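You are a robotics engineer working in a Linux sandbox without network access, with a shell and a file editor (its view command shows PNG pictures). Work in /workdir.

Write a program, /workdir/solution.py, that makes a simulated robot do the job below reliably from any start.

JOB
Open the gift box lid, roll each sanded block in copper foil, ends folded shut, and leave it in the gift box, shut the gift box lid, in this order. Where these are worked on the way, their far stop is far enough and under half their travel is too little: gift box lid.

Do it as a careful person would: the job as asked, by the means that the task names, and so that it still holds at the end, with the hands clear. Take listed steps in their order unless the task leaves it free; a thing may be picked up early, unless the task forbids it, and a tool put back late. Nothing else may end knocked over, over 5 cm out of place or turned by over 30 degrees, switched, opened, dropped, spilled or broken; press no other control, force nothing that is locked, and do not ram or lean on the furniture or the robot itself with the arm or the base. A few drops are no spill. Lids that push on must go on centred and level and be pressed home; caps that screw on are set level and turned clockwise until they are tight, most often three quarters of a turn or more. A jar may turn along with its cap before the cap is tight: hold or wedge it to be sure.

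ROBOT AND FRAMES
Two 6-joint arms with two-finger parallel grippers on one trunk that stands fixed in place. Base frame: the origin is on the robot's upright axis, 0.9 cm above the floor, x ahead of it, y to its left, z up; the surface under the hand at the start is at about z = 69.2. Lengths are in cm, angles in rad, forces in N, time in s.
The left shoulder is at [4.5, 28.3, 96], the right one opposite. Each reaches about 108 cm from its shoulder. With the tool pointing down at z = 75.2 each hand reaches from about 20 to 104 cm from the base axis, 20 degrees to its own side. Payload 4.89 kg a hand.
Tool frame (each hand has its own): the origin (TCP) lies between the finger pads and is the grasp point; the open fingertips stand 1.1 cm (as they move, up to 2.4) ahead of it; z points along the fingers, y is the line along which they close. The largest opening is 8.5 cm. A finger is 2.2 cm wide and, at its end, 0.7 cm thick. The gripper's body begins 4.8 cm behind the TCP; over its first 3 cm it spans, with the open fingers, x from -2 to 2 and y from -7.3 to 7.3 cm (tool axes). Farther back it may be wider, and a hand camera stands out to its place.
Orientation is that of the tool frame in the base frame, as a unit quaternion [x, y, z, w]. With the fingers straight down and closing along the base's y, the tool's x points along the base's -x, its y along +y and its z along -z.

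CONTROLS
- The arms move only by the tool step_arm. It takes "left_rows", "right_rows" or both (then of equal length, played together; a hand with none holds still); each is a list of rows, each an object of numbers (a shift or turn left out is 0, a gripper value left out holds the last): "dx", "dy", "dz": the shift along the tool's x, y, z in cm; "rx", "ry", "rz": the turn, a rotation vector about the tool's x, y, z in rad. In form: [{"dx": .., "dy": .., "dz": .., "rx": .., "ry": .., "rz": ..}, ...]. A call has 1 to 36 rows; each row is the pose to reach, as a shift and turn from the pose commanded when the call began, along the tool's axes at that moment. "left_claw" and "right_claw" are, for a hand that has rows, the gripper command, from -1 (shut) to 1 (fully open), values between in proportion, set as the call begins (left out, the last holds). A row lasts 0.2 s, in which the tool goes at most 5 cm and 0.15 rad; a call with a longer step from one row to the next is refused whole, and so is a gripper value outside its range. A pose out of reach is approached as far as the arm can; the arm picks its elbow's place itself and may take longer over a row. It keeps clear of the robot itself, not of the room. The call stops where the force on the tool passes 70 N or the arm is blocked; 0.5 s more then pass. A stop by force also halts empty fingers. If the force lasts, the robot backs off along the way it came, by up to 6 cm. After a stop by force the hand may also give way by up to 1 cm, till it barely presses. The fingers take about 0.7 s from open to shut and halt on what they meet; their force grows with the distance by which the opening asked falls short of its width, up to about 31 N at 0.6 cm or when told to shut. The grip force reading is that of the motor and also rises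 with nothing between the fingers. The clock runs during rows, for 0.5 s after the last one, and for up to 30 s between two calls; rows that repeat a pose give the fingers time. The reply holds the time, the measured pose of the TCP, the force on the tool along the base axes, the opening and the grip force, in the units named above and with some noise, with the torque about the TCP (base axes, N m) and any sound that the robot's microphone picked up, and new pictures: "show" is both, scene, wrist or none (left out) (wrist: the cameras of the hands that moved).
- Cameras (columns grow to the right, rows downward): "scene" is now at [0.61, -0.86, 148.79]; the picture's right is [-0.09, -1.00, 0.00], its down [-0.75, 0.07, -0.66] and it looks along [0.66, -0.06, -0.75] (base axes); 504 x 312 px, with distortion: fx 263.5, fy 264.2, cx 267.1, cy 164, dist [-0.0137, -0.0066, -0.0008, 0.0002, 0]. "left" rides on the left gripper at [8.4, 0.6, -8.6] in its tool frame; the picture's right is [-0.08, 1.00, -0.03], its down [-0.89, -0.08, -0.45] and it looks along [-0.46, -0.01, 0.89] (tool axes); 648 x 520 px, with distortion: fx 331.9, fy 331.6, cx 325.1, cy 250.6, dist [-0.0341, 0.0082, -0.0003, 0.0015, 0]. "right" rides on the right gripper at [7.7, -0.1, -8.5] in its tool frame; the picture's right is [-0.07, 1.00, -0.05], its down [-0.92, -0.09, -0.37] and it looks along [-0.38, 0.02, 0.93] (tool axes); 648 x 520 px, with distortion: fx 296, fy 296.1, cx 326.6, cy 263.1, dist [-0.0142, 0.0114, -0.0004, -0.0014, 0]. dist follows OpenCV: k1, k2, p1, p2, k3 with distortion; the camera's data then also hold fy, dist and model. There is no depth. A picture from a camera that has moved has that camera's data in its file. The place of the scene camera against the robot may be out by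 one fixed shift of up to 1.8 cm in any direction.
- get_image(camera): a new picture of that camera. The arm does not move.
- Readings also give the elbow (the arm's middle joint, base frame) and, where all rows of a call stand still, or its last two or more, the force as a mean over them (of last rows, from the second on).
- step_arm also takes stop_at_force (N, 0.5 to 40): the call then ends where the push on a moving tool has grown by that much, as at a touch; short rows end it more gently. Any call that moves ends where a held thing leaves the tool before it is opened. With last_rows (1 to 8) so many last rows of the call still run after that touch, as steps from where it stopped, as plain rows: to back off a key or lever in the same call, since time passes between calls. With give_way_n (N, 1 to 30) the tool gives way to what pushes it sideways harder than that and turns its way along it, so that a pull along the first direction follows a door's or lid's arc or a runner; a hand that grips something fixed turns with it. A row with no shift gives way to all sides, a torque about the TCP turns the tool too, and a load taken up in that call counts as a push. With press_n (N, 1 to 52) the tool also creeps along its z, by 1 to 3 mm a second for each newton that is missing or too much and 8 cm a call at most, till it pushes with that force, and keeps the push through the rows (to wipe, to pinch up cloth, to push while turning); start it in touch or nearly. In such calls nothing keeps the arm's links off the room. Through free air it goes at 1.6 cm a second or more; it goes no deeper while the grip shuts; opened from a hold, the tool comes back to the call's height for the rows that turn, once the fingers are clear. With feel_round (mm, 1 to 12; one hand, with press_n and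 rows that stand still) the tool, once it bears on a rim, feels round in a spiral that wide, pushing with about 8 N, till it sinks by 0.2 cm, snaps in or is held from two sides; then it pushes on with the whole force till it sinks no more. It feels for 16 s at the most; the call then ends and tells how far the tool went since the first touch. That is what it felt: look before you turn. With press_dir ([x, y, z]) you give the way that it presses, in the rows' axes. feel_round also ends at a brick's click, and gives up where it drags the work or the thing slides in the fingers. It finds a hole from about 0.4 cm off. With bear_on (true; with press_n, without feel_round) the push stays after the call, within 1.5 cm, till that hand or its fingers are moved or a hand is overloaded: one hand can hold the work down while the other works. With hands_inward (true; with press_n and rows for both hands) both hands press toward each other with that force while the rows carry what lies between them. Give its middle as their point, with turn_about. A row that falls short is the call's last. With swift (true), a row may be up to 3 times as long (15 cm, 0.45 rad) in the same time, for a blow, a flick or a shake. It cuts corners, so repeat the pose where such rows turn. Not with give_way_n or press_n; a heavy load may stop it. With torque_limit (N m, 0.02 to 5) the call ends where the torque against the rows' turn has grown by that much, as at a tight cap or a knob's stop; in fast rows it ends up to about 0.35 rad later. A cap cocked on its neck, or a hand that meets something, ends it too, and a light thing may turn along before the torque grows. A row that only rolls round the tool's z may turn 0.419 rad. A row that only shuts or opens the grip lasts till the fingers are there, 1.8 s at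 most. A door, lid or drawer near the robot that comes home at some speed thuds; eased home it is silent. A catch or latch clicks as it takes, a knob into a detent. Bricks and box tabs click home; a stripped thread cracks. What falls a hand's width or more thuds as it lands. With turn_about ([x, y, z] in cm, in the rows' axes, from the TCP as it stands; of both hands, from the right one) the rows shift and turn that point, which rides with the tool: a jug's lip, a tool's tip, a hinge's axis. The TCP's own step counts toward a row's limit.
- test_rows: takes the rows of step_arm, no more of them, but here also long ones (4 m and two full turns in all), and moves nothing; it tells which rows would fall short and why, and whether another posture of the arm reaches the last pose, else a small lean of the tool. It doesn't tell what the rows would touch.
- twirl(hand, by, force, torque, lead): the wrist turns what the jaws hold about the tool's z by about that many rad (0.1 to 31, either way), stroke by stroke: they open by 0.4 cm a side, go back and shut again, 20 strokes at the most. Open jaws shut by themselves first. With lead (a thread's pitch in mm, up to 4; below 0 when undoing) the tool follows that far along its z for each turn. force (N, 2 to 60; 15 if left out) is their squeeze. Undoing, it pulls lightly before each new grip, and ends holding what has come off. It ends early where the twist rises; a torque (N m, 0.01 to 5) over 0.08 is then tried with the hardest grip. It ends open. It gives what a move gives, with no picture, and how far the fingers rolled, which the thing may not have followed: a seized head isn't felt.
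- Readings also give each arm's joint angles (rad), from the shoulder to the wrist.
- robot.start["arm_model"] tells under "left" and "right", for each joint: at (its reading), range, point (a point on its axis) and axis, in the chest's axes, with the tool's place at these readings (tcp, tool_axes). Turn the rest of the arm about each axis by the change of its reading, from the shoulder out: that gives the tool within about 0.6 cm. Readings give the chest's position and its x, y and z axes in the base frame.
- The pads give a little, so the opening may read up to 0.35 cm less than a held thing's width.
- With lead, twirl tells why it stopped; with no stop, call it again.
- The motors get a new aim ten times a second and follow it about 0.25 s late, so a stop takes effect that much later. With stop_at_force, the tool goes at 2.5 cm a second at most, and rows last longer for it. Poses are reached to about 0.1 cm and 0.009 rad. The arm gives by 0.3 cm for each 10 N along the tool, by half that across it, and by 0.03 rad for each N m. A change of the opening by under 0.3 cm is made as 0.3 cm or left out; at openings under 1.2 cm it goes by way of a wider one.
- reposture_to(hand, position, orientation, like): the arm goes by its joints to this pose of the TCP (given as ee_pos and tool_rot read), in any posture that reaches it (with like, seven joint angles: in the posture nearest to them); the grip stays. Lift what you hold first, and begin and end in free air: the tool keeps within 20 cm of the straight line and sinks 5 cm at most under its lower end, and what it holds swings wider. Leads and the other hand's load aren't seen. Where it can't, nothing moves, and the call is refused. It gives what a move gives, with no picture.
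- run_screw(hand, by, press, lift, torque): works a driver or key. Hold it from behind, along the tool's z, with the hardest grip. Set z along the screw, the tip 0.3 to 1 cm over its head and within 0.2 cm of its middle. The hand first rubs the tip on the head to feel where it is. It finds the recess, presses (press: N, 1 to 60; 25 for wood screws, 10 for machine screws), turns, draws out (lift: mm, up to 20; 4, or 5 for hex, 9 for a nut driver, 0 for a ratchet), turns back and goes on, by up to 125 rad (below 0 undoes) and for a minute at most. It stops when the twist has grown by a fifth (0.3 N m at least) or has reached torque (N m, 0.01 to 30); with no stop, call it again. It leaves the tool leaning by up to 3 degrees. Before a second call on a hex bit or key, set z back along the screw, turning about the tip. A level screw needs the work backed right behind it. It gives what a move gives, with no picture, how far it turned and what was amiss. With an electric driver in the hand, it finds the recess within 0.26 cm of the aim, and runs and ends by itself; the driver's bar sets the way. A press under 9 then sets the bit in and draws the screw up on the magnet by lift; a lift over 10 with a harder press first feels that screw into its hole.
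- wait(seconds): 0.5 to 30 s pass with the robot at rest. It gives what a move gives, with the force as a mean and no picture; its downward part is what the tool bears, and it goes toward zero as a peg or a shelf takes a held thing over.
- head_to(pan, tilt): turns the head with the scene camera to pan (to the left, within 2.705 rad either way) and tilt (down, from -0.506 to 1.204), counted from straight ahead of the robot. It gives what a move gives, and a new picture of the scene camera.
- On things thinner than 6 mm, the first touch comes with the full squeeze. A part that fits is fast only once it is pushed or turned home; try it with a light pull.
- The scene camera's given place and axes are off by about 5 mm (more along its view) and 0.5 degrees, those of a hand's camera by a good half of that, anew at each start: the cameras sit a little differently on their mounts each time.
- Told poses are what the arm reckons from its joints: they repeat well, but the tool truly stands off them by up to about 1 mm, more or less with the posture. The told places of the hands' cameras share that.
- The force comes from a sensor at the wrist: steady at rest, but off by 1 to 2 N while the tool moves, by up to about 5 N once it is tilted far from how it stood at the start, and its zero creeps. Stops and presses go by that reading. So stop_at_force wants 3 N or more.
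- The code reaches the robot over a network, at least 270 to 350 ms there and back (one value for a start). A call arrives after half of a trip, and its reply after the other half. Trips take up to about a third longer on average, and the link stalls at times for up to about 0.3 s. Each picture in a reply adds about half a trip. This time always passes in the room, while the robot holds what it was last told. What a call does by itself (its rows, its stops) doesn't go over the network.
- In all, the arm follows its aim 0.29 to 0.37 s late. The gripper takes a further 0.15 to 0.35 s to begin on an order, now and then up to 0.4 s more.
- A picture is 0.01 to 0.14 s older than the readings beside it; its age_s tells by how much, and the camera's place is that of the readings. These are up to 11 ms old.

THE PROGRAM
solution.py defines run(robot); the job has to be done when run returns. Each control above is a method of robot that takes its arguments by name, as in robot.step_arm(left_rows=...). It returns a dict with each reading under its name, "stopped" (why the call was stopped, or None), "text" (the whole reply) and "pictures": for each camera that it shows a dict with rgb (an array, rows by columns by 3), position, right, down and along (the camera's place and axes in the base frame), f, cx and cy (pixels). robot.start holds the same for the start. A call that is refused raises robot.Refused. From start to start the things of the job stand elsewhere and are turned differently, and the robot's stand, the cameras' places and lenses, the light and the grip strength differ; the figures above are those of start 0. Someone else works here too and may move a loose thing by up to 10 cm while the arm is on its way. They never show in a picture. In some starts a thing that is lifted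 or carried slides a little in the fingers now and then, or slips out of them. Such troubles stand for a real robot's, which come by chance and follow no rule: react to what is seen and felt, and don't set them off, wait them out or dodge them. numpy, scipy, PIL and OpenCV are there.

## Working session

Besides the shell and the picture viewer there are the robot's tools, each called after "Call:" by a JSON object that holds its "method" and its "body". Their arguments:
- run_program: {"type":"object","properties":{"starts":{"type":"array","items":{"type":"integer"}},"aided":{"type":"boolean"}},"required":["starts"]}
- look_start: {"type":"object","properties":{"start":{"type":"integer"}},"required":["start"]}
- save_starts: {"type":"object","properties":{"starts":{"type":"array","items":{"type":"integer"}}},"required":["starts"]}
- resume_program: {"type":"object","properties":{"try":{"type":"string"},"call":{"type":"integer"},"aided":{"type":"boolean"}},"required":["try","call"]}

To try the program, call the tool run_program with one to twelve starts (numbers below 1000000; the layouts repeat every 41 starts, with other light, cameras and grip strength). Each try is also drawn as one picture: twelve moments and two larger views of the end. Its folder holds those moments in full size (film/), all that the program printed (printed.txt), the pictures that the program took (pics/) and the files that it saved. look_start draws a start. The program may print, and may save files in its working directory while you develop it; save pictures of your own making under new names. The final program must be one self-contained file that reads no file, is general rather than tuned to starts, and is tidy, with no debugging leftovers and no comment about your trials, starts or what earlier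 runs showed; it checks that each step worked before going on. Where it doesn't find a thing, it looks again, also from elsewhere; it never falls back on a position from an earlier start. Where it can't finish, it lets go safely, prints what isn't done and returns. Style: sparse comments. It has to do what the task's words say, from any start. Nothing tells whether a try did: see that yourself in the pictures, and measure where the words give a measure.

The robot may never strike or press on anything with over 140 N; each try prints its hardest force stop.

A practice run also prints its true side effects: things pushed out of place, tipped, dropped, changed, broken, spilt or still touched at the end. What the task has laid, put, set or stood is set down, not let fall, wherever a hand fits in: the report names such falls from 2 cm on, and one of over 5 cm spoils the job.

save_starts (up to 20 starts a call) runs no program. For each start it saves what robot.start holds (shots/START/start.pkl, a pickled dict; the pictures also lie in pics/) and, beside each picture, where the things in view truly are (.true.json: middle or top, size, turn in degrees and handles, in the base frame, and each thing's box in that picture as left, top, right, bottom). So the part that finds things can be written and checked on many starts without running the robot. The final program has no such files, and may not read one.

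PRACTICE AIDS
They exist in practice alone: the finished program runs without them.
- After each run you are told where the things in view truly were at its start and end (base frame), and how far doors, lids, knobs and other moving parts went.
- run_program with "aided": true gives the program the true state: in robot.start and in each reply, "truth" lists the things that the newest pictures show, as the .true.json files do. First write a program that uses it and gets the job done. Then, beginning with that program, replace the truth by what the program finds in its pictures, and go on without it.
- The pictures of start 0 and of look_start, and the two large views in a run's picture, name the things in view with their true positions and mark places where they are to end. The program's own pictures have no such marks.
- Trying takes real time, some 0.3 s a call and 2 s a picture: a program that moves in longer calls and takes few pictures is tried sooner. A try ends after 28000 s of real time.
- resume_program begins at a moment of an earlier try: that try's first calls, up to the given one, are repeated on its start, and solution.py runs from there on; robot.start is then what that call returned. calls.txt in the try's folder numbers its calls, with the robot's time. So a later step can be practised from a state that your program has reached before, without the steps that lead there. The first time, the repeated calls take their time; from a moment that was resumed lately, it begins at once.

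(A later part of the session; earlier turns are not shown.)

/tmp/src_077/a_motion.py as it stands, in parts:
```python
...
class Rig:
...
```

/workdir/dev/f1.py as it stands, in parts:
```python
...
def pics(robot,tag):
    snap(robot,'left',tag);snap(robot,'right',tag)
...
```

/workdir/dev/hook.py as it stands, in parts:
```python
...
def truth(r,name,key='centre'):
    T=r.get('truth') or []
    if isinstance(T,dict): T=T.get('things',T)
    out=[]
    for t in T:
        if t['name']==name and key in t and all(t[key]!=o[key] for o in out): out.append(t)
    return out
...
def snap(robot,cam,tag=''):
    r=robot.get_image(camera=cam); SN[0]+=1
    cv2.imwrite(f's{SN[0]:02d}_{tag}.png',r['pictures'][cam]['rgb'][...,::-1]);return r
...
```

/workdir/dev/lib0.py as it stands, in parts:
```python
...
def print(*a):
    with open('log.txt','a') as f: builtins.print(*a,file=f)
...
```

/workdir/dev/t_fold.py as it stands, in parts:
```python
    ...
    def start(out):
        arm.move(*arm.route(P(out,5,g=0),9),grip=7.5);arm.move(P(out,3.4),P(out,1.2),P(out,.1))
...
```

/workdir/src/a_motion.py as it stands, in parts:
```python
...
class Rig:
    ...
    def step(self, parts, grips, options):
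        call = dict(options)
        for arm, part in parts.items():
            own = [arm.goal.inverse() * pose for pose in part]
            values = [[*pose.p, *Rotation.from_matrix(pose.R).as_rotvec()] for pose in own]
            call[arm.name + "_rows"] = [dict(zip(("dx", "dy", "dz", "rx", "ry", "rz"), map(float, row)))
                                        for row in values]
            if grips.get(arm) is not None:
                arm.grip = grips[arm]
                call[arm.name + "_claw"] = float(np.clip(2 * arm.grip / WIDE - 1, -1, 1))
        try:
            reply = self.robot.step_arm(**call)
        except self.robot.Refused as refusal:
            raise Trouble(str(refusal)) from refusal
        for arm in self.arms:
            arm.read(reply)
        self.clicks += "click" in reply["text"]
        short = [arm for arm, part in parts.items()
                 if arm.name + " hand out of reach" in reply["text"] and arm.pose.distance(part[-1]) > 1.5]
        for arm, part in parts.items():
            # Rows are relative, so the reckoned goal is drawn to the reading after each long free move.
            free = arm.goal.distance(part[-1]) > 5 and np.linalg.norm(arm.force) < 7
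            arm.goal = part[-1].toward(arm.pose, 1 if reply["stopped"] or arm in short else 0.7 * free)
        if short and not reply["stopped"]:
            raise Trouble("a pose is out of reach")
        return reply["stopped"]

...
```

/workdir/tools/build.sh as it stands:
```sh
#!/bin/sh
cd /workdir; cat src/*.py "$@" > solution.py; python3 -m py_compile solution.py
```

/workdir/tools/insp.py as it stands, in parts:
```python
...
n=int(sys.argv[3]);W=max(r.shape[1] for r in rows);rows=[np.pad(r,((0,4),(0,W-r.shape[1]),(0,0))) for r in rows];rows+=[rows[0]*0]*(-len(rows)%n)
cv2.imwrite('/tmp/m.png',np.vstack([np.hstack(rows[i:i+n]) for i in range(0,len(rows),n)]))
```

Call:
{"method": "run_program", "body": {"starts": [4920,4921,4923,4924,4926,4927,4929,4935,4944,4955,4957,4958]}}

```text
start 4920: the program ran to its end; ended at 742 s after 284 calls; force stops 0; side effects: none; picture: runs/077_start4920/film.png
truly, at the start (base frame, cm): gift box lid middle [76.0, 5.0, 74.6], turned to -0.0 degrees (shut 0.0, open 175.0); gift box top [76.0, 5.0, 69.5], turned -114.0 degrees; copper foil sheet middle [56.7, 9.3, 69.3], its own corners [[49.5, 19.8, 69.5], [47.0, 1.0, 69.5], [63.8, -1.3, 69.5], [66.4, 17.5, 69.5]], 100% lying open; copper foil sheet middle [53.7, -13.5, 69.3], its own corners [[46.6, -3.0, 69.5], [44.0, -21.8, 69.5], [60.8, -24.1, 69.5], [63.4, -5.3, 69.5]], 100% lying open; sanded block middle [73.4, 21.9, 70.2], turned -164.0 degrees; sanded block middle [78.4, -16.5, 70.2], turned -68.0 degrees
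truly, at the end (base frame, cm): gift box lid middle [76.2, 4.9, 74.6], turned to -0.0 degrees (shut 0.0, open 175.0); gift box top [76.3, 4.9, 69.5], turned -91.0 degrees; copper foil sheet middle [79.0, 6.1, 70.5], its own corners [[79.3, 9.2, 69.7], [77.9, 1.3, 69.7], [78.3, -1.5, 69.8], [79.1, 12.1, 72.8]], 16% lying open; copper foil sheet middle [73.6, 5.4, 70.7], its own corners [[73.0, -1.0, 70.6], [73.3, 11.8, 71.7], [73.4, 14.0, 69.6], [72.7, -2.2, 69.7]], 15% lying open; gift box middle [76.1, 4.9, 71.6], turned -91.0 degrees
truly, parts that move: gift box lid turns from 0 (shut) to 175 (open) degrees: -0 at the start, -0 to 175 on the way, -0 at the end

start 4921: the program ran to its end; ended at 742 s after 275 calls; force stops 0; side effects: none; picture: runs/077_start4921/film.png
truly, at the start (base frame, cm): gift box lid middle [79.0, 1.0, 75.8], turned to -0.0 degrees (shut 0.0, open 175.0); gift box top [78.9, 1.1, 70.7], turned 47.0 degrees; copper foil sheet middle [55.3, 16.1, 70.5], its own corners [[47.8, 26.4, 70.7], [46.0, 7.4, 70.7], [62.8, 5.8, 70.7], [64.7, 24.7, 70.7]], 100% lying open; copper foil sheet middle [53.1, -6.8, 70.5], its own corners [[45.6, 3.5, 70.7], [43.8, -15.4, 70.7], [60.6, -17.1, 70.7], [62.5, 1.8, 70.7]], 100% lying open; sanded block middle [68.3, 28.1, 71.3], turned -20.0 degrees; sanded block middle [79.8, -19.8, 71.3], turned -154.0 degrees; gift box middle [79.0, 1.0, 72.8], turned 47.0 degrees
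truly, at the end (base frame, cm): gift box lid middle [78.9, 1.1, 75.8], turned to -0.0 degrees (shut 0.0, open 175.0); gift box top [79.0, 1.1, 70.7], turned -91.0 degrees; copper foil sheet middle [81.3, 0.9, 71.9], its own corners [[82.8, 7.1, 71.5], [81.9, -5.4, 72.1], [80.6, -7.7, 71.1], [82.3, 9.0, 70.8]], 16% lying open; copper foil sheet middle [76.5, 1.1, 72.0], its own corners [[76.1, -6.3, 71.5], [76.0, 7.4, 71.6], [76.5, 9.0, 70.9], [76.7, -5.7, 71.6]], 17% lying open; gift box middle [78.8, 1.1, 72.8], turned -91.0 degrees
truly, parts that move: gift box lid turns from 0 (shut) to 175 (open) degrees: -0 at the start, -0 to 175 on the way, -0 at the end

start 4923: the program ran to its end; ended at 819 s after 325 calls; force stops 0; side effects: none; picture: runs/077_start4923/film.png
truly, at the start (base frame, cm): gift box lid middle [86.8, -10.1, 75.1], turned to -0.0 degrees (shut 0.0, open 175.0); gift box top [86.7, -10.1, 70.0], turned 62.0 degrees; copper foil sheet middle [61.1, 5.3, 69.8], its own corners [[52.3, 14.5, 70.0], [52.9, -4.5, 70.0], [69.9, -3.9, 70.0], [69.3, 15.1, 70.0]], 100% lying open; copper foil sheet middle [61.8, -17.7, 69.8], its own corners [[53.1, -8.4, 70.0], [53.6, -27.4, 70.0], [70.6, -26.9, 70.0], [70.0, -7.9, 70.0]], 100% lying open; sanded block middle [73.7, 14.5, 70.6], turned -109.0 degrees; sanded block middle [74.0, -25.8, 70.6], turned -91.0 degrees
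truly, at the end (base frame, cm): gift box lid middle [87.0, -10.0, 75.1], turned to -0.0 degrees (shut 0.0, open 175.0); gift box top [87.1, -10.0, 70.0], turned -90.0 degrees; copper foil sheet middle [84.6, -9.1, 71.0], its own corners [[84.0, -15.7, 70.5], [84.3, -2.7, 70.6], [85.0, -1.0, 70.4], [83.7, -17.4, 70.2]], 15% lying open; copper foil sheet middle [90.3, -10.2, 71.2], its own corners [[89.9, -17.2, 70.3], [89.8, -3.6, 71.5], [89.8, -1.9, 70.3], [90.6, -18.3, 70.2]], 15% lying open; sanded block middle [90.1, -10.2, 71.3], turned -90.0 degrees; gift box middle [86.9, -10.0, 72.1], turned -90.0 degrees
truly, parts that move: gift box lid turns from 0 (shut) to 175 (open) degrees: -0 at the start, -0 to 175 on the way, -0 at the end

start 4924: the program ran to its end; ended at 728 s after 278 calls; force stops 0; side effects: none; picture: runs/077_start4924/film.png
truly, at the start (base frame, cm): gift box lid middle [87.2, 4.2, 75.5], turned to -0.0 degrees (shut 0.0, open 175.0); gift box top [87.3, 4.1, 70.4], turned -137.0 degrees; copper foil sheet middle [57.5, 11.1, 70.2], its own corners [[48.7, 20.3, 70.4], [49.4, 1.3, 70.4], [66.3, 1.9, 70.4], [65.7, 20.9, 70.4]], 100% lying open; copper foil sheet middle [58.3, -11.9, 70.2], its own corners [[49.5, -2.7, 70.4], [50.1, -21.7, 70.4], [67.1, -21.1, 70.4], [66.5, -2.1, 70.4]], 100% lying open; sanded block middle [71.2, 23.3, 71.0], turned 109.0 degrees; sanded block middle [73.6, -19.3, 71.0], turned -28.0 degrees
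truly, at the end (base frame, cm): gift box lid middle [87.7, 3.6, 75.5], turned to -0.0 degrees (shut 0.0, open 175.0); gift box top [87.8, 3.6, 70.4], turned -93.0 degrees; copper foil sheet middle [84.9, 4.2, 71.6], its own corners [[86.8, 9.8, 71.0], [84.8, -2.5, 71.4], [85.4, -3.3, 70.5], [85.8, 12.4, 70.6]], 15% lying open; copper foil sheet middle [90.5, 3.4, 71.5], its own corners [[91.2, 10.9, 71.5], [90.4, -2.9, 71.4], [90.9, -4.5, 70.6], [91.2, 12.0, 70.5]], 16% lying open; gift box middle [87.6, 3.6, 72.5], turned -93.0 degrees
truly, parts that move: gift box lid turns from 0 (shut) to 175 (open) degrees: -0 at the start, -0 to 175 on the way, -0 at the end

start 4926: the program ran to its end; ended at 765 s after 292 calls; force stops 0; side effects: none; picture: runs/077_start4926/film.png
truly, at the start (base frame, cm): gift box lid middle [80.2, -8.7, 76.5], turned to -0.0 degrees (shut 0.0, open 175.0); gift box top [80.2, -8.6, 71.5], turned 36.0 degrees; copper foil sheet middle [69.4, 15.5, 71.2], its own corners [[67.6, 28.1, 71.5], [57.1, 12.3, 71.5], [71.2, 2.9, 71.5], [81.7, 18.7, 71.5]], 100% lying open; copper foil sheet middle [56.7, -3.6, 71.2], its own corners [[54.9, 9.0, 71.5], [44.3, -6.8, 71.5], [58.4, -16.3, 71.5], [69.0, -0.5, 71.5]], 100% lying open; sanded block middle [92.4, 20.4, 72.0], turned 143.0 degrees; sanded block middle [56.0, -23.5, 72.0], turned 174.0 degrees; gift box middle [80.3, -8.8, 73.5], turned 36.0 degrees
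truly, at the end (base frame, cm): gift box lid middle [82.3, -10.5, 76.5], turned to -0.0 degrees (shut 0.0, open 175.0); gift box top [82.4, -10.5, 71.5], turned -89.0 degrees; copper foil sheet middle [79.9, -11.0, 72.5], its own corners [[79.5, -17.9, 73.0], [79.7, -4.3, 72.4], [79.2, -3.2, 71.8], [80.5, -19.3, 71.6]], 17% lying open; copper foil sheet middle [85.6, -10.3, 72.5], its own corners [[85.5, -17.2, 71.8], [85.1, -3.8, 72.4], [85.3, -1.4, 71.6], [85.2, -18.8, 71.6]], 17% lying open; gift box middle [82.2, -10.5, 73.5], turned -89.0 degrees
truly, parts that move: gift box lid turns from 0 (shut) to 175 (open) degrees: -0 at the start, -0 to 175 on the way, -0 at the end

start 4927: the program ran to its end; ended at 710 s after 272 calls; force stops 0; side effects: none; picture: runs/077_start4927/film.png
truly, at the start (base frame, cm): gift box lid middle [85.6, -3.3, 75.5], turned to -0.0 degrees (shut 0.0, open 175.0); gift box top [85.6, -3.4, 70.5], turned -146.0 degrees; copper foil sheet middle [62.9, 16.1, 70.2], its own corners [[54.5, 25.7, 70.5], [54.4, 6.7, 70.5], [71.3, 6.5, 70.5], [71.5, 25.5, 70.5]], 100% lying open; copper foil sheet middle [62.8, -6.9, 70.2], its own corners [[54.4, 2.7, 70.5], [54.3, -16.3, 70.5], [71.2, -16.5, 70.5], [71.4, 2.5, 70.5]], 100% lying open; sanded block middle [80.4, 21.6, 71.0], turned 20.0 degrees; sanded block middle [82.2, -18.7, 71.0], turned -173.0 degrees
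truly, at the end (base frame, cm): gift box lid middle [85.9, -1.9, 75.5], turned to -0.0 degrees (shut 0.0, open 175.0); gift box top [86.0, -1.9, 70.5], turned -93.0 degrees; copper foil sheet middle [88.6, -1.6, 71.5], its own corners [[89.1, 5.4, 71.8], [88.5, -8.6, 71.7], [88.6, -9.9, 70.8], [90.3, 6.8, 70.6]], 16% lying open; copper foil sheet middle [83.6, -1.7, 71.6], its own corners [[83.7, -9.1, 71.4], [83.5, 5.0, 71.1], [84.0, 6.3, 70.7], [83.6, -10.3, 70.6]], 16% lying open; gift box middle [85.8, -1.9, 72.5], turned -93.0 degrees
truly, parts that move: gift box lid turns from 0 (shut) to 175 (open) degrees: -0 at the start, -0 to 175 on the way, -0 at the end

start 4929: the program ran to its end; ended at 667 s after 271 calls; force stops 0; side effects: none; picture: runs/077_start4929/film.png
truly, at the start (base frame, cm): gift box lid middle [75.5, 20.4, 75.9], turned to -0.0 degrees (shut 0.0, open 175.0); gift box top [75.6, 20.4, 70.8], turned -68.0 degrees; copper foil sheet middle [54.2, 21.9, 70.6], its own corners [[44.2, 29.7, 70.8], [47.6, 11.0, 70.8], [64.3, 14.1, 70.8], [60.9, 32.8, 70.8]], 100% lying open; copper foil sheet middle [58.4, -0.7, 70.6], its own corners [[48.3, 7.1, 70.8], [51.7, -11.6, 70.8], [68.4, -8.6, 70.8], [65.0, 10.1, 70.8]], 100% lying open; sanded block middle [53.8, 35.5, 71.5], turned -3.0 degrees; sanded block middle [77.7, -3.5, 71.5], turned 34.0 degrees
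truly, at the end (base frame, cm): gift box lid middle [89.3, 20.4, 75.2], turned to 175.0 degrees (shut 0.0, open 175.0); gift box top [75.4, 20.4, 70.8], turned -90.0 degrees; copper foil sheet middle [54.2, 21.9, 70.6], its own corners [[44.2, 29.7, 70.8], [47.6, 11.0, 70.8], [64.3, 14.1, 70.8], [60.9, 32.8, 70.8]], 100% lying open; copper foil sheet middle [54.8, -1.8, 71.8], its own corners [[51.6, 4.4, 72.0], [53.8, -4.5, 72.9], [57.7, -6.8, 73.8], [54.6, 3.8, 72.7]], 24% lying open; sanded block middle [53.8, 35.5, 71.5], turned -3.0 degrees; sanded block middle [54.8, -1.5, 71.7], turned -67.0 degrees
truly, parts that move: gift box lid turns from 0 (shut) to 175 (open) degrees: -0 at the start, -0 to 175 on the way, 175 at the end
Some wood still shows at one end of a parcel.
Some wood still shows at one end of a parcel.
Stopped: a thing is not found any more. Not done: wrap the blocks and put them in the box; shut the lid.

start 4935: the program ran to its end; ended at 702 s after 273 calls; force stops 0; side effects: none; picture: runs/077_start4935/film.png
truly, at the start (base frame, cm): gift box lid middle [75.9, -12.0, 74.6], turned to -0.0 degrees (shut 0.0, open 175.0); gift box top [76.0, -12.0, 69.6], turned -73.0 degrees; copper foil sheet middle [53.0, 7.3, 69.3], its own corners [[45.6, 17.7, 69.6], [43.5, -1.2, 69.6], [60.3, -3.1, 69.6], [62.5, 15.8, 69.6]], 100% lying open; copper foil sheet middle [50.4, -15.6, 69.3], its own corners [[43.1, -5.2, 69.6], [40.9, -24.0, 69.6], [57.8, -26.0, 69.6], [59.9, -7.1, 69.6]], 100% lying open; sanded block middle [77.0, 10.3, 70.1], turned 163.0 degrees; sanded block middle [68.1, -26.6, 70.1], turned 140.0 degrees
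truly, at the end (base frame, cm): gift box lid middle [76.0, -9.9, 74.6], turned to -0.0 degrees (shut 0.0, open 175.0); gift box top [76.1, -9.9, 69.6], turned -89.0 degrees; copper foil sheet middle [79.1, -10.2, 70.6], its own corners [[78.8, -16.1, 70.6], [78.8, -3.7, 70.3], [79.4, -1.8, 69.7], [78.3, -18.6, 69.7]], 15% lying open; copper foil sheet middle [73.6, -10.2, 70.7], its own corners [[73.4, -16.4, 69.8], [73.1, -3.4, 71.1], [73.3, -2.1, 69.7], [73.7, -19.1, 69.7]], 15% lying open; gift box middle [75.9, -9.9, 71.6], turned -89.0 degrees
truly, parts that move: gift box lid turns from 0 (shut) to 175 (open) degrees: -0 at the start, -0 to 175 on the way, -0 at the end

start 4944: the program ran to its end; ended at 810 s after 293 calls; force stops 0; side effects: none; picture: runs/077_start4944/film.png
truly, at the start (base frame, cm): gift box lid middle [59.9, -1.8, 74.7], turned to -0.0 degrees (shut 0.0, open 175.0); gift box top [60.0, -1.8, 69.6], turned -116.0 degrees; copper foil sheet middle [41.6, 15.4, 69.3], its own corners [[34.8, 26.2, 69.6], [31.7, 7.5, 69.6], [48.4, 4.7, 69.6], [51.6, 23.4, 69.6]], 100% lying open; copper foil sheet middle [37.9, -7.2, 69.3], its own corners [[31.1, 3.5, 69.6], [28.0, -15.2, 69.6], [44.7, -18.0, 69.6], [47.8, 0.7, 69.6]], 100% lying open; sanded block middle [60.7, 23.3, 70.1], turned 102.0 degrees; sanded block middle [57.2, -24.0, 70.1], turned 38.0 degrees; gift box middle [59.8, -1.7, 71.6], turned -116.0 degrees
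truly, at the end (base frame, cm): gift box lid middle [68.1, -1.7, 74.7], turned to -0.0 degrees (shut 0.0, open 175.0); gift box top [68.2, -1.7, 69.6], turned -99.0 degrees; copper foil sheet middle [65.3, -1.2, 70.7], its own corners [[66.2, 4.5, 71.1], [64.5, -8.0, 70.9], [65.1, -9.4, 69.7], [67.0, 5.9, 70.0]], 14% lying open; copper foil sheet middle [71.2, -2.3, 70.7], its own corners [[69.9, -9.4, 71.0], [71.5, 3.8, 70.6], [72.1, 6.2, 69.8], [69.8, -9.7, 69.8]], 16% lying open; gift box middle [68.0, -1.7, 71.6], turned -99.0 degrees
truly, parts that move: gift box lid turns from 0 (shut) to 175 (open) degrees: -0 at the start, -0 to 175 on the way, -0 at the end

start 4955: the program ran to its end; ended at 769 s after 293 calls; force stops 0; side effects: none; picture: runs/077_start4955/film.png
truly, at the start (base frame, cm): gift box lid middle [53.6, 4.3, 76.0], turned to -0.0 degrees (shut 0.0, open 175.0); gift box top [53.7, 4.3, 71.0], turned -93.0 degrees; copper foil sheet middle [32.6, 14.2, 70.7], its own corners [[22.7, 22.3, 71.0], [25.8, 3.5, 71.0], [42.5, 6.2, 71.0], [39.5, 25.0, 71.0]], 100% lying open; copper foil sheet middle [36.3, -8.5, 70.7], its own corners [[26.4, -0.4, 71.0], [29.5, -19.2, 71.0], [46.2, -16.5, 71.0], [43.2, 2.3, 71.0]], 100% lying open; sanded block middle [47.2, 30.2, 71.5], turned -40.0 degrees; sanded block middle [49.5, -18.4, 71.5], turned 12.0 degrees; gift box middle [53.5, 4.3, 73.0], turned -93.0 degrees
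truly, at the end (base frame, cm): gift box lid middle [65.9, 8.4, 76.0], turned to -0.0 degrees (shut 0.0, open 175.0); gift box top [66.0, 8.4, 71.0], turned -91.0 degrees; copper foil sheet middle [63.1, 8.3, 72.1], its own corners [[63.6, 15.6, 71.8], [63.1, 2.1, 72.0], [62.3, 0.6, 71.1], [63.7, 16.2, 71.1]], 15% lying open; copper foil sheet middle [68.5, 8.4, 72.1], its own corners [[68.9, 15.0, 71.4], [68.8, 2.4, 72.3], [68.2, -0.1, 71.2], [68.6, 16.9, 71.3]], 15% lying open; gift box middle [65.8, 8.4, 73.0], turned -91.0 degrees
truly, parts that move: gift box lid turns from 0 (shut) to 175 (open) degrees: -0 at the start, -0 to 175 on the way, -0 at the end

start 4957: the program ran to its end; ended at 738 s after 284 calls; force stops 0; side effects: none; picture: runs/077_start4957/film.png
truly, at the start (base frame, cm): gift box lid middle [91.0, 22.9, 75.3], turned to -0.0 degrees (shut 0.0, open 175.0); gift box top [90.9, 22.9, 70.2], turned 60.0 degrees; copper foil sheet middle [57.0, 23.3, 70.0], its own corners [[46.9, 31.0, 70.2], [50.5, 12.3, 70.2], [67.2, 15.6, 70.2], [63.5, 34.2, 70.2]], 100% lying open; copper foil sheet middle [61.5, 0.7, 70.0], its own corners [[51.4, 8.4, 70.2], [55.0, -10.2, 70.2], [71.7, -7.0, 70.2], [68.0, 11.7, 70.2]], 100% lying open; sanded block middle [72.0, 42.5, 70.8], turned -166.0 degrees; sanded block middle [77.4, -11.1, 70.8], turned -106.0 degrees
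truly, at the end (base frame, cm): gift box lid middle [85.0, 18.7, 75.3], turned to -0.0 degrees (shut 0.0, open 175.0); gift box top [85.1, 18.7, 70.2], turned -91.0 degrees; copper foil sheet middle [82.1, 18.8, 71.3], its own corners [[82.5, 25.3, 71.3], [82.4, 12.1, 70.8], [82.1, 10.5, 70.4], [82.6, 27.0, 70.3]], 14% lying open; copper foil sheet middle [87.7, 18.8, 71.2], its own corners [[88.0, 25.3, 70.8], [87.6, 11.8, 71.7], [87.7, 10.2, 70.4], [88.8, 27.5, 70.7]], 15% lying open; gift box middle [84.9, 18.7, 72.3], turned -91.0 degrees
truly, parts that move: gift box lid turns from 0 (shut) to 175 (open) degrees: -0 at the start, -0 to 175 on the way, -0 at the end

start 4958: the program ran to its end; ended at 738 s after 284 calls; force stops 0; side effects: none; picture: runs/077_start4958/film.png
truly, at the start (base frame, cm): gift box lid middle [87.9, -1.6, 75.0], turned to -0.0 degrees (shut 0.0, open 175.0); gift box top [87.8, -1.6, 69.9], turned 104.0 degrees; copper foil sheet middle [64.7, 6.7, 69.7], its own corners [[56.4, 16.3, 69.9], [56.2, -2.7, 69.9], [73.1, -2.9, 69.9], [73.3, 16.1, 69.9]], 100% lying open; copper foil sheet middle [64.5, -16.3, 69.7], its own corners [[56.2, -6.7, 69.9], [55.9, -25.7, 69.9], [72.9, -25.9, 69.9], [73.1, -6.9, 69.9]], 100% lying open; sanded block middle [59.8, 22.3, 70.4], turned 36.0 degrees; sanded block middle [82.8, -18.7, 70.4], turned 12.0 degrees
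truly, at the end (base frame, cm): gift box lid middle [88.3, -1.0, 75.0], turned to -0.0 degrees (shut 0.0, open 175.0); gift box top [88.4, -1.0, 69.9], turned -88.0 degrees; copper foil sheet middle [91.4, -1.6, 71.1], its own corners [[90.8, -8.5, 71.4], [90.5, 5.2, 70.9], [91.5, 7.0, 70.1], [92.1, -10.2, 70.2]], 18% lying open; copper foil sheet middle [85.4, -1.5, 70.9], its own corners [[85.4, 5.8, 70.2], [85.9, -7.5, 71.0], [85.5, -9.9, 70.3], [86.5, 6.5, 70.0]], 15% lying open; gift box middle [88.2, -1.0, 71.9], turned -88.0 degrees
truly, parts that move: gift box lid turns from 0 (shut) to 175 (open) degrees: -0 at the start, -0 to 175 on the way, -0 at the end
```

```bash
cd /workdir; ls runs/077_start4929/pics | grep png | tr '\n' ' '; echo; cat runs/077_start4929/pics/$(ls runs/077_start4929/pics | grep json | sed -n 20p) | tr -d ' \n' | cut -c1-500; cat > tools/pics.py <<'E'
# pics.py NNN start first last [cols] : program's own wrist pictures
import sys,glob,cv2,numpy as np
fs=[f for f in sorted(glob.glob(f'/workdir/runs/{sys.argv[1]}_start{sys.argv[2]}/pics/*.png')) if 'scene' not in f and int(sys.argv[3])<=int(f.split('/')[-1][:3])<=int(sys.argv[4])]
r=[]
for f in fs:
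    im=cv2.resize(cv2.imread(f)[90:430,130:520],(300,260),interpolation=cv2.INTER_AREA);im=np.uint8(255*(im/np.percentile(im,99)).clip(0,1)**.6);cv2.putText(im,f.split('/')[-1][:5],(2,14),0,.5,(255,0,0));r.append(im)
n=int(sys.argv[5]) if len(sys.argv)>5 else 6;r+=[r[0]*0]*(-len(r)%n)
cv2.imwrite('/tmp/m.png',np.vstack([np.hstack(r[i:i+n]) for i in range(0,len(r),n)]))
E
python3 tools/pics.py 077 4929 16 39
```

```text
000_left.png 000_right.png 000_scene.png 001_scene.png 006_left.png 009_left.png 011_left.png 014_right.png 016_right.png 019_right.png 021_right.png 024_left.png 026_right.png 029_left.png 031_left.png 041_left.png 076_left.png 078_left.png 080_left.png 095_right.png 096_right.png 108_right.png 155_right.png 171_left.png 184_left.png 197_left.png 215_left.png 217_left.png 219_right.png 235_left.png 253_left.png 270_left.png 288_right.png 300_right.png 305_left.png 307_left.png 309_left.png 311_right.png 313_scene.png 314_scene.png 
{"position":[50.98,-0.83,96.56],"right":[-0.0498,0.9987,-0.0062],"down":[0.8983,0.0475,0.4368],"along":[0.4365,0.0162,-0.8996],"f":322.8,"cx":343.4,"cy":273.7,"fy":323.7,"dist":[-0.0387,0.0106,0.0001,0.0012,0],"model":"radial","age_s":0.041}
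```

View /tmp/m.png

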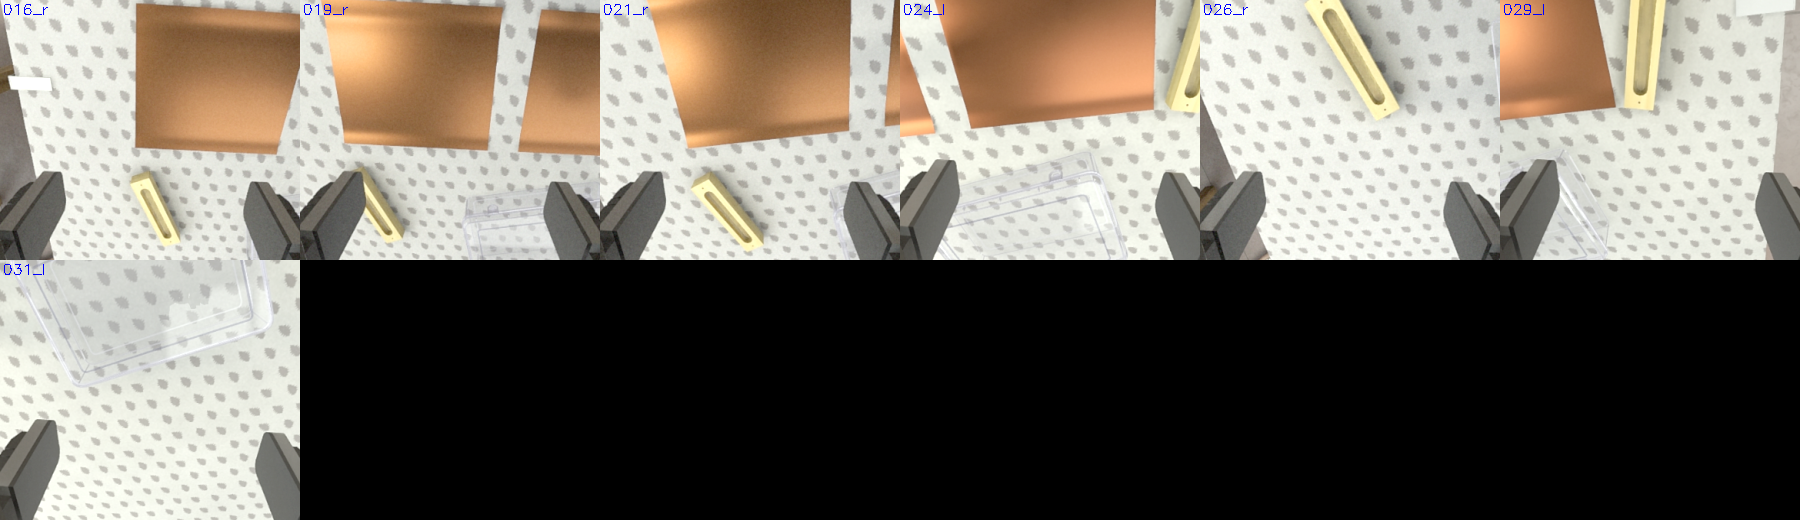

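```bash
cd /workdir && sed -i 's/\[90:430,130:520\],(300,260)/[40:330,150:520],(280,220)/' tools/pics.py && python3 tools/pics.py 077 4929 96 288 7 && cp /tmp/m.png /tmp/m1.png; ls runs/077_start4920/pics | grep png | cut -c1-5 | tr '\n' ' '; echo; ls runs/077_start4923/pics | grep png | cut -c1-5| tr '\n' ' '; sed -n '88,140p' runs/077_start4929/calls.txt | cut -d' ' -f1,2,4 | sed 's/ step_arm//' | tr '\n' ';'
```

```text
000_l 000_r 000_s 001_s 006_l 009_l 011_l 014_r 016_r 019_r 021_l 024_r 027_r 029_l 032_l 042_l 076_l 078_l 080_l 093_l 094_l 106_l 149_l 168_l 187_r 191_l 194_l 196_l 198_l 209_l 211_r 213_r 224_r 225_r 237_r 261_r 277_l 295_r 299_r 301_r 303_r 305_l 316_l 322_l 329_l 
000_l 000_r 000_s 001_s 006_l 009_l 011_l 014_r 016_r 019_r 021_r 024_l 026_r 028_l 031_r 033_r 058_r 091_r 094_r 096_r 108_r 109_r 116_r 118_r 130_r 157_r 174_l 192_r 197_r 199_r 201_r 203_r 214_r 217_l 219_l 230_l 231_l 242_l 266_l 293_r 297_l 299_l 302_l 317_l 340_r 344_l 346_l 348_l 350_r 361_r 366_r 374_r 88 255.7;89 259.4;90 265.0;91 267.7;92 271.5;93 277.4;94 280.4;95 281.7;96 282.9;97 285.1;98 287.6;99 289.9;100 291.7;101 295.6;102 299.2;103 303.4;104 304.9;105 306.9;106 308.3;107 309.9;108 311.4;109 315.6;110 318.1;111 321.5;112 327.3;113 329.7;114 333.1;115 338.4;116 341.0;117 344.4;118 346.8;119 349.5;120 354.3;121 354.7 get_image;122 359.4;123 362.4;124 364.2;125 366.3;126 368.7;127 370.4;128 372.4;129 374.4;130 376.3;131 378.0;132 379.6;133 382.0;134 383.6;135 385.7;136 386.1 get_image;137 389.3;138 391.7;139 393.3;140 395.3;
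```

View /tmp/m1.png

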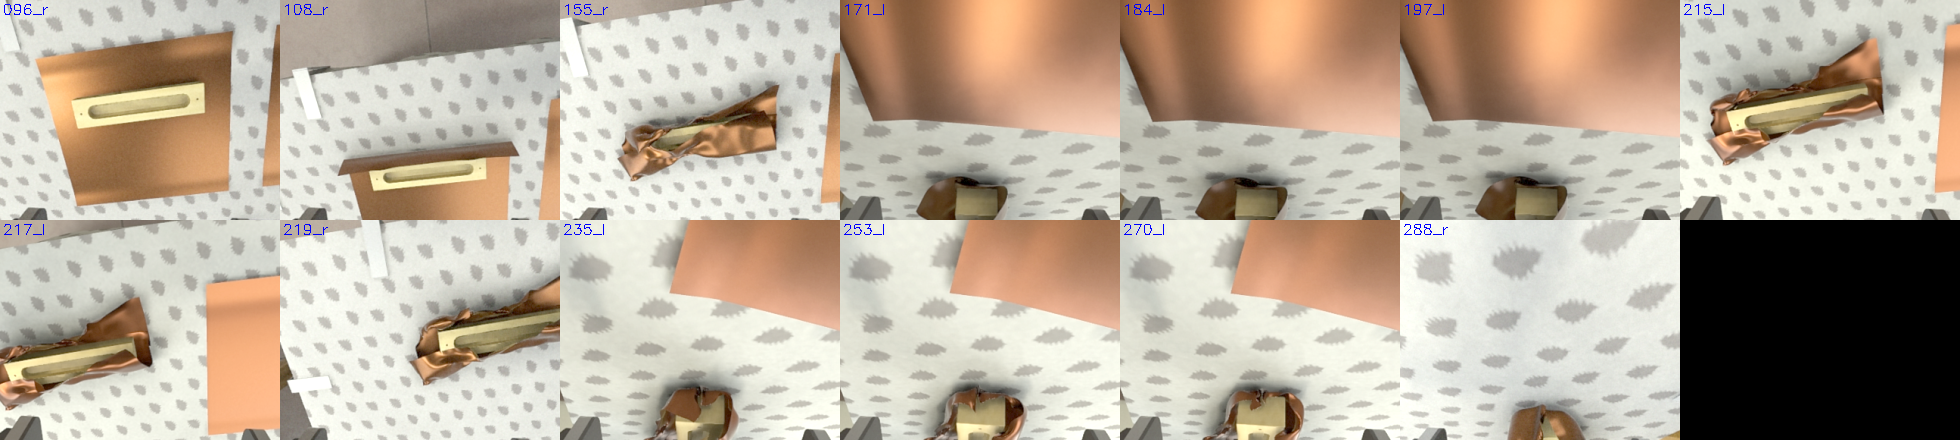

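```bash
cd /workdir && cat > tools/calls.py <<'E'
# calls.py NNN start : durations of calls between pictures
import sys
L=[l.split() for l in open(f'/workdir/runs/{sys.argv[1]}_start{sys.argv[2]}/calls.txt')];t=0;seg=[];out=[]
for l in L:
    d=float(l[1])-t;t=float(l[1])
    if l[3]=='get_image':
        if len(seg)>17 and int(l[0])>75: print(sys.argv[2],int(l[0])-len(seg),len(seg),' '.join(seg))
        seg=[]
    else: seg.append(f'{d:.1f}'+''.join(l[4:])[:30])
E
for s in 4929 4920 4923; do python3 tools/calls.py 077 $s; done; python3 tools/pics.py 077 4920 94 198 8; cp /tmp/m.png /tmp/m1.png; python3 tools/pics.py 077 4923 108 201 10;  cp /tmp/m.png /tmp/m2.png; python3 tools/pics.py 077 4923 242 348 11; python3 - <<'E'
import cv2,numpy as np
r=[cv2.imread(f'/tmp/{n}.png')[:220] for n in('m1','m2','m')];r=[cv2.resize(i,(2000,int(220*2000/i.shape[1])),interpolation=cv2.INTER_AREA) for i in r];cv2.imwrite('/tmp/m.png',np.vstack(r))
E
```

```text
4929 83 38 5.0 1.4 2.7 6.8 6.4 3.5 3.7 5.6 2.7 3.8 5.9 3.0 1.3 1.2 2.2 2.5 2.3 1.8 3.9 3.6 4.2 1.5 2.0 1.4 1.6 1.5 4.2 2.5 3.4 5.8 2.4 3.4 5.3 2.6 3.4 2.4 2.7 4.8
4920 82 35 4.7 1.3 2.8 5.3 2.8 2.9 4.9 2.4 3.3 5.7 2.2 1.2 1.1 1.7 1.8 5.9 3.5 3.6 4.1 1.3 2.8 1.5 1.7 4.2 2.3 4.2 5.8 2.1 3.4 5.1 2.4 3.3 2.3 2.6 4.7
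4920 197 21 3.9 1.4 2.7 4.7 2.8 2.9 4.9 2.4 3.4 5.8 2.1 3.3 5.8 2.1 3.4 5.1 2.5 3.4 2.3 2.5 4.4
4923 101 22 4.0 1.3 2.7 2.4 5.3 2.7 3.0 4.9 2.4 3.3 5.7 1.8 3.3 5.7 1.7 3.4 5.1 1.7 3.4 2.3 2.6 4.1
4923 201 21 3.9 1.4 1.9 6.2 2.8 2.9 4.9 2.8 3.3 5.8 2.3 3.6 5.7 1.7 3.4 5.1 2.4 4.2 2.3 2.6 5.0
4923 223 24 4.1 3.0 1.5 1.9 2.6 1.5 3.4 3.5 1.6 3.9 2.7 3.2 1.7 2.7 2.5 1.5 2.2 1.9 2.4 1.7 1.6 2.3 1.7 2.0
4923 271 20 1.5 2.5 2.5 3.0 2.3 2.8 2.3 2.3 2.3 2.3 2.3 1.6 1.9 2.0 1.7 2.6 1.5 2.3 1.6 1.9
```

View /tmp/m.png

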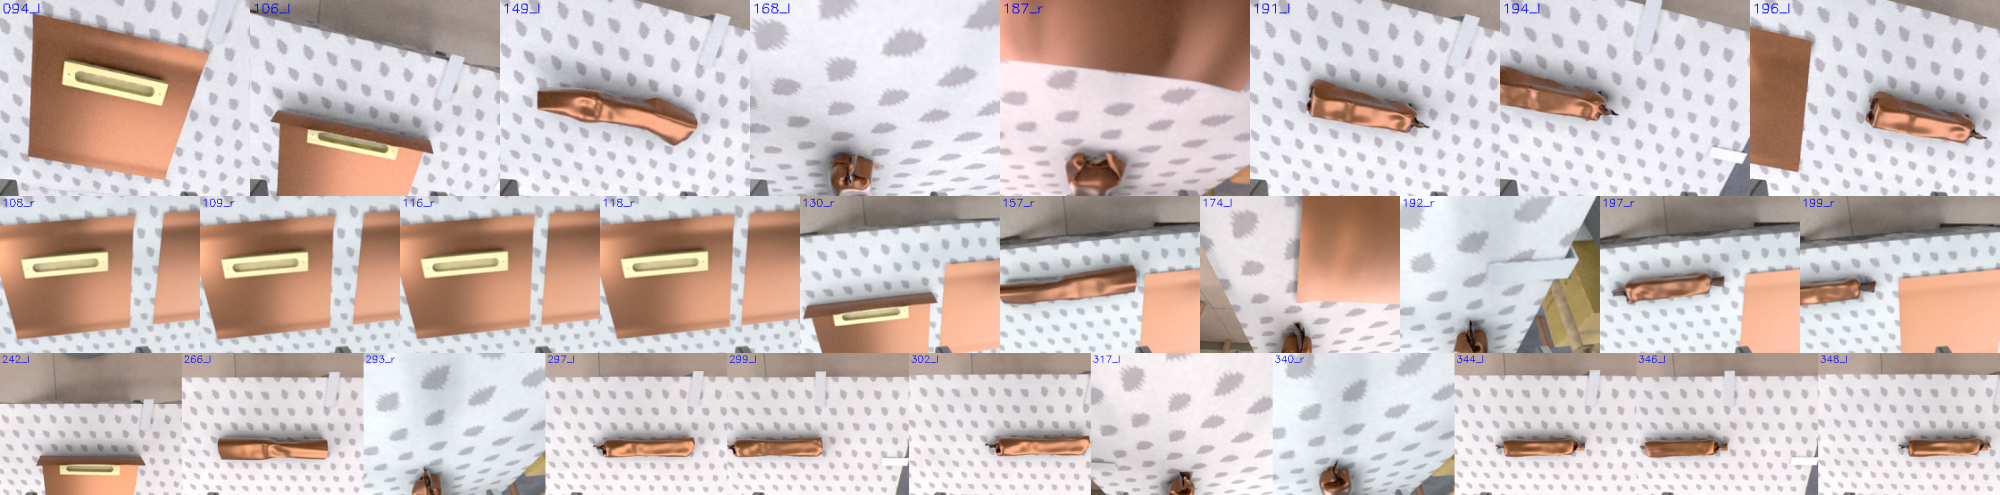

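```bash
cd /workdir && grep -H -E '(clasp|hand_over|turn_to|take|set_down|pick_up|smooth_flap).*left the tool' runs/0[67]*/log.txt | sed 's/runs.//; s/.log.txt//' | cut -c1-140 | head -20; grep -l 'RAISE the block is not' runs/0[67]*/log.txt; cat dev/t_roll.py; grep -A24 -m1 ' take ' runs/075_start4109/log.txt | cut -c1-125
```

```text
066_start14:54 [129] smooth_flap R15 p[57.81 5.52 75.45] f[1 -3 -1] w8.51 g0 stopped in row 6 (left hand): the held thing left the tool; the
067_start2060:195 [529] hand_over R10 p[52.82 13.14 74.34] f[1 0 0] w3.13 g0 stopped in row 4 (left hand): the held thing left the tool; the
runs/067_start2060/log.txt
# quick flap+roll test (aided)
import pickle
LIDLOG=False
V=START//41
def state(rig,frame,tag,cams=('left','right')):
    b=s=None
    for c in cams:
        p=snap(rig.robot,c,'q'+tag+c[0])
        for t in truth(p,'sanded block'):
            if np.linalg.norm(t['centre']-frame.p)<8: b=t
        for t in truth(p,'copper foil sheet'):
            if np.linalg.norm(t['centre']-frame.p)<9: s=t
    o=f'Q {tag} w{rig.left.opening} {rig.right.opening}'
    if b: o+=f" b{np.round(frame.to_own(b['centre']),1)} yaw{wrapped(np.radians(b['yaw'])-QUARTER-frame.yaw,np.pi):.2f} t{b['tilt']}"
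    if b and s:
        c=frame.to_own(s['own_corners'])-frame.to_own(b['centre']);o+=' c'+' '.join(str(np.round(k,1)) for k in c)
    log(re.sub(' +',' ',o).replace('[ ','['))
def watch(rig,roll):
    _mv=Rig.move
    def mv(ways,grips={},speed=4.5,**k):
        import sys
        f=sys._getframe(1)
        while f.f_code.co_name in('move','both','travel','touch'): f=f.f_back
        try: return _mv(rig,ways,grips,speed,**k)
        finally:
            if WATCH and roll.quarters<WATCH: state(rig,roll.frame,f.f_code.co_name[:4]+str(roll.quarters))
    rig.move=mv
WATCH=0
def setup(robot):
    robot=Spy(robot);rig=Rig(robot);eye=Eye(rig)
    _find=eye.find
    eye.find=lambda kind,*a:None if kind is View.boxes else _find(kind,*a)
    sheets,blocks,_=eye.survey()
    r=robot.start if truth(robot.start,'gift box lid') else robot.get_image(camera='scene')
    box=Thing(true_box(r,rig.table),(14,20,0))
    opts=[]
    for s in sheets:
        for b in blocks:
            ob=np.vstack([t.outline() for t in [box,*sheets,*blocks] if t is not s and t is not b])
            opts.append((station(rig,s,ob,eye.top)[0]+.01*b.distance(s.pose.p),s,b,ob))
    return (rig,eye,*min(opts,key=lambda o:o[0])[1:])
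def final(rig,eye,pose,tag='tube'):
    v=eye.look(eye.on_table(pose.p),18);r=rig.robot.last;name=list(r['pictures'])[0];arm=getattr(rig,name);SN[0]+=1
    cv2.imwrite(f's{SN[0]:02d}_{tag}.png',v.picture['rgb'][...,::-1])
    pickle.dump(({k:x for k,x in v.picture.items() if k!='rgb'},r.get('truth'),name,arm.pose.p,arm.pose.R,rig.table),open(f's{SN[0]:02d}_{tag}.pkl','wb'))
    state(rig,pose,'END'+tag,[name])
def test(robot):
    rig,eye,sheet,block,ob=setup(robot)
    sheet,block=make_ready(rig,eye,sheet,block,ob)
    frame=raise_flap(rig,rig.nearer(sheet.pose.p),sheet,block)
    final(rig,eye,frame,'flap')
    roll=Roll(rig,frame,block);log('Q holder',roll.holder.name,block.size);watch(rig,roll)
    try: roll.take();roll.turn_to(4);a=roll.holder;a.move(3,a.goal+UP*2,a.goal+UP*9,grip=roll.size[0]+1.5)
    except Trouble: del rig.move;rig.withdraw()
    final(rig,eye,roll.frame)
    rig.__dict__.pop('move',None)
    parcel=Thing(roll.frame,(roll.size[0]+.2,block.size[1],roll.size[1]+.2))
    for arm in rig.arms: shut_end(rig,arm,parcel);state(rig,roll.frame,'fold')
    final(rig,eye,roll.frame)
    for arm in rig.arms:
        arm.travel(parcel.pose*Pose((0,arm.side*9,5),leaning(arm.side,.55)),9,grip=WIDE);snap(rig.robot,arm.name,'end')
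def run(robot):
    try: test(robot)
    except Exception:
        import traceback;log('RAISE CRASH',traceback.format_exc())
83 [234] take R18 p[56.57 -3.73 76.18] f[1 -0 -1] w7.99 g0
84 [235] take R2 p[56.5 -3.72 73.25] f[1 0 -1] w7.99 g0
85 [238] clasp R1 p[56.49 -3.72 73.25] f[1 0 -1] w2.84 g11
86 [243] smooth_flap L22 p[55.85 -1.85 78.67] f[1 0 0] w8.48 g0 R22 p[58.85 -3.32 75.14] f[-2 -3 -0] w2.84 g10
87 [246] smooth_flap L9 p[58.6 -1.38 75.83] f[-2 -1 3] w8.64 g2
88 [249] smooth_flap L10 p[53.3 -2.38 81.78] f[1 -0 -1] w8.48 g0
89 [254] hand_over L20 p[55.87 1.41 74.79] f[1 -1 -0] w4.8 g0 R20 p[58.86 -3.32 75.12] f[-2 -3 -0] w2.84 g10
90 [256] clasp L1 p[55.85 1.43 74.77] f[0 0 -0] w2.0 g15
91 [260] hand_over R10 p[64.5 -14.57 78.7 ] f[-2 -3 1] w4.16 g0
92 [266] hand_over L24 p[57.64 1.72 74.86] f[-1 1 0] w2.0 g14 R24 p[56.51 -3.84 75.06] f[3 3 -0] w5.84 g0
93 [268] clasp R1 p[56.48 -3.84 75.06] f[2 3 0] w2.95 g16
94 [272] hand_over L10 p[59.04 14.17 78.34] f[-1 -1 0] w3.08 g0
95 [278] hand_over L24 p[55.78 1.35 74.11] f[-2 -2 6] w4.8 g0 R24 p[58.89 -3.31 74.23] f[-1 -3 -0] w2.95 g15
96 [280] clasp L1 p[55.92 1.36 73.83] f[0 0 -0] w2.04 g20
97 [284] hand_over R10 p[64.49 -14.56 77.72] f[-2 -3 0] w4.05 g0
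98 [289] hand_over L21 p[57.72 1.72 73.85] f[-1 -1 0] w2.04 g21 R21 p[56.47 -3.77 74.32] f[1 2 3] w5.88 g0
99 [291] clasp R1 p[56.56 -3.77 74.23] f[4 3 0] w2.95 g16
100 [295] hand_over L10 p[59.02 14.16 77.38] f[-1 -1 0] w3.16 g0
101 [297] turn_to R7 p[56.57 -3.76 73.48] f[1 1 0] w2.95 g15
102 [300] wind R6 p[56.57 -3.76 82.48] f[0 -0 -1] w4.24 g0
103 [305] look L19 p[59 22.77 87.62] f[0 -0 -0] w3.16 g0 R19 p[56.09 -1.27 88.62] f[-0 0 -1] w8.48 g0
104 [0] picture
SEE tube19r  [ 3.7 19. ] 
105 [310] shut_end R17 p[57.06 -6.72 77.49] f[-2 -2 -0] w5.6 g0
106 [313] shut_end R10 p[56.6 -4.02 73.43] f[-2 -3 1] w5.6 g0
```

```bash
cd /workdir && cat > dev/t_probe.py <<'E'
def show(r,tag):
    b=[t for t in truth(r,'sanded block')]
    print(tag,r.get('time_s'),*[f"{h[0]} w{r[h+'_gripper_width']} g{r[h+'_grip_force']} f{np.round(r[h+'_force'])}" for h in('left','right') if h+'_force' in r],r.get('stopped'),[(t['centre'],t['yaw'],t.get('tilt')) for t in b])
def run(robot):
    rig=Rig(robot);show(robot.start,'start')
    taker=max(rig.arms,key=lambda a:a.opening);g=taker.opening-3.3
    for i in range(2):
        r=robot.step_arm(**{taker.name+'_rows':[{'dx':0}],taker.name+'_claw':2*g/8.5-1});show(r,'clasp')
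    for c in('left','right','scene'): show(snap(robot,c,c),c)
E
tools/build.sh dev/hook.py dev/t_probe.py
```

```text
(no output)
```

Call:
{"method": "resume_program", "body": {"try": "077_start4920", "call": 91, "aided": true}}

```text
start 4920: the program ran to its end; ended at 257 s after 5 calls; force stops 0; side effects: roll block is still touched; roll foil is still touched; picture: runs/078_start4920/film.png
truly, at the start (base frame, cm): gift box lid middle [76.0, 5.0, 74.6], turned to -0.0 degrees (shut 0.0, open 175.0); gift box top [76.0, 5.0, 69.5], turned -114.0 degrees; copper foil sheet middle [56.7, 9.3, 69.3], its own corners [[49.5, 19.8, 69.5], [47.0, 1.0, 69.5], [63.8, -1.3, 69.5], [66.4, 17.5, 69.5]], 100% lying open; copper foil sheet middle [53.7, -13.5, 69.3], its own corners [[46.6, -3.0, 69.5], [44.0, -21.8, 69.5], [60.8, -24.1, 69.5], [63.4, -5.3, 69.5]], 100% lying open; sanded block middle [73.4, 21.9, 70.2], turned -164.0 degrees; sanded block middle [78.4, -16.5, 70.2], turned -68.0 degrees
truly, at the end (base frame, cm): gift box lid middle [89.9, 4.8, 73.9], turned to 175.0 degrees (shut 0.0, open 175.0); gift box top [76.0, 4.9, 69.5], turned -91.0 degrees; copper foil sheet middle [57.0, 9.0, 70.9], its own corners [[60.2, 16.1, 69.8], [54.4, 1.2, 70.1], [58.3, -1.9, 69.6], [66.0, 15.4, 69.5]], 57% lying open; copper foil sheet middle [53.7, -13.5, 69.3], its own corners [[46.6, -3.0, 69.5], [44.0, -21.8, 69.5], [60.8, -24.1, 69.5], [63.4, -5.3, 69.5]], 100% lying open; sanded block middle [55.7, 9.2, 71.0], turned -121.0 degrees; sanded block middle [78.4, -16.5, 70.2], turned -68.0 degrees; gift box middle [75.8, 5.0, 71.6], turned -91.0 degrees
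truly, parts that move: gift box lid turns from 0 (shut) to 175 (open) degrees: -0 at the start, -0 to 175 on the way, 175 at the end
start 248.8 l w5.47 g0.0 f[-4.  1.  1.] r w1.85 g15.2 f[ 1.  1. -0.] None [([55.0, 9.5, 72.2], -97.0, 125), ([78.4, -16.5, 70.2], -68.0, 0)]
clasp 254.8 l w2.2 g0.1 f[-3.  1.  0.] r w1.45 g0.0 f[2. 1. 0.] None [([55.7, 9.2, 71.0], -121.0, 54), ([78.4, -16.5, 70.2], -68.0, 0)]
clasp 255.9 l w2.2 g0.3 f[-4.  1.  1.] r w1.45 g0.2 f[1. 1. 0.] None [([55.7, 9.2, 71.0], -121.0, 54), ([78.4, -16.5, 70.2], -68.0, 0)]
left None None [([55.7, 9.2, 71.0], -121.0, 54), ([78.4, -16.5, 70.2], -68.0, 0)]
right None None [([55.7, 9.2, 71.0], -121.0, 54), ([78.4, -16.5, 70.2], -68.0, 0)]
scene None None [([55.7, 9.2, 71.0], -121.0, 54), ([78.4, -16.5, 70.2], -68.0, 0)]
```

```bash
cd /workdir && cat > solution.py <<'E'
def run(robot):
    def show(r):
        T=r.get('truth') or []
        if isinstance(T,dict): T=T.get('things',T)
        b={(tuple(t['centre']),t['yaw'],t.get('tilt')) for t in T if t['name']=='sanded block' and t['centre'][0]<65}
        print(r.get('time_s'),*[f"{h[0]} w{r[h+'_gripper_width']} g{r[h+'_grip_force']} f{r[h+'_force']}" for h in('right',)],r.get('stopped'),b)
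    show(robot.start);print(robot.start['right_ee_pos'],robot.start['left_ee_pos'])
    for i in range(7): show(robot.step_arm(left_rows=[{'dx':0}],show='wrist'))
E
```

```text
(no output)
```

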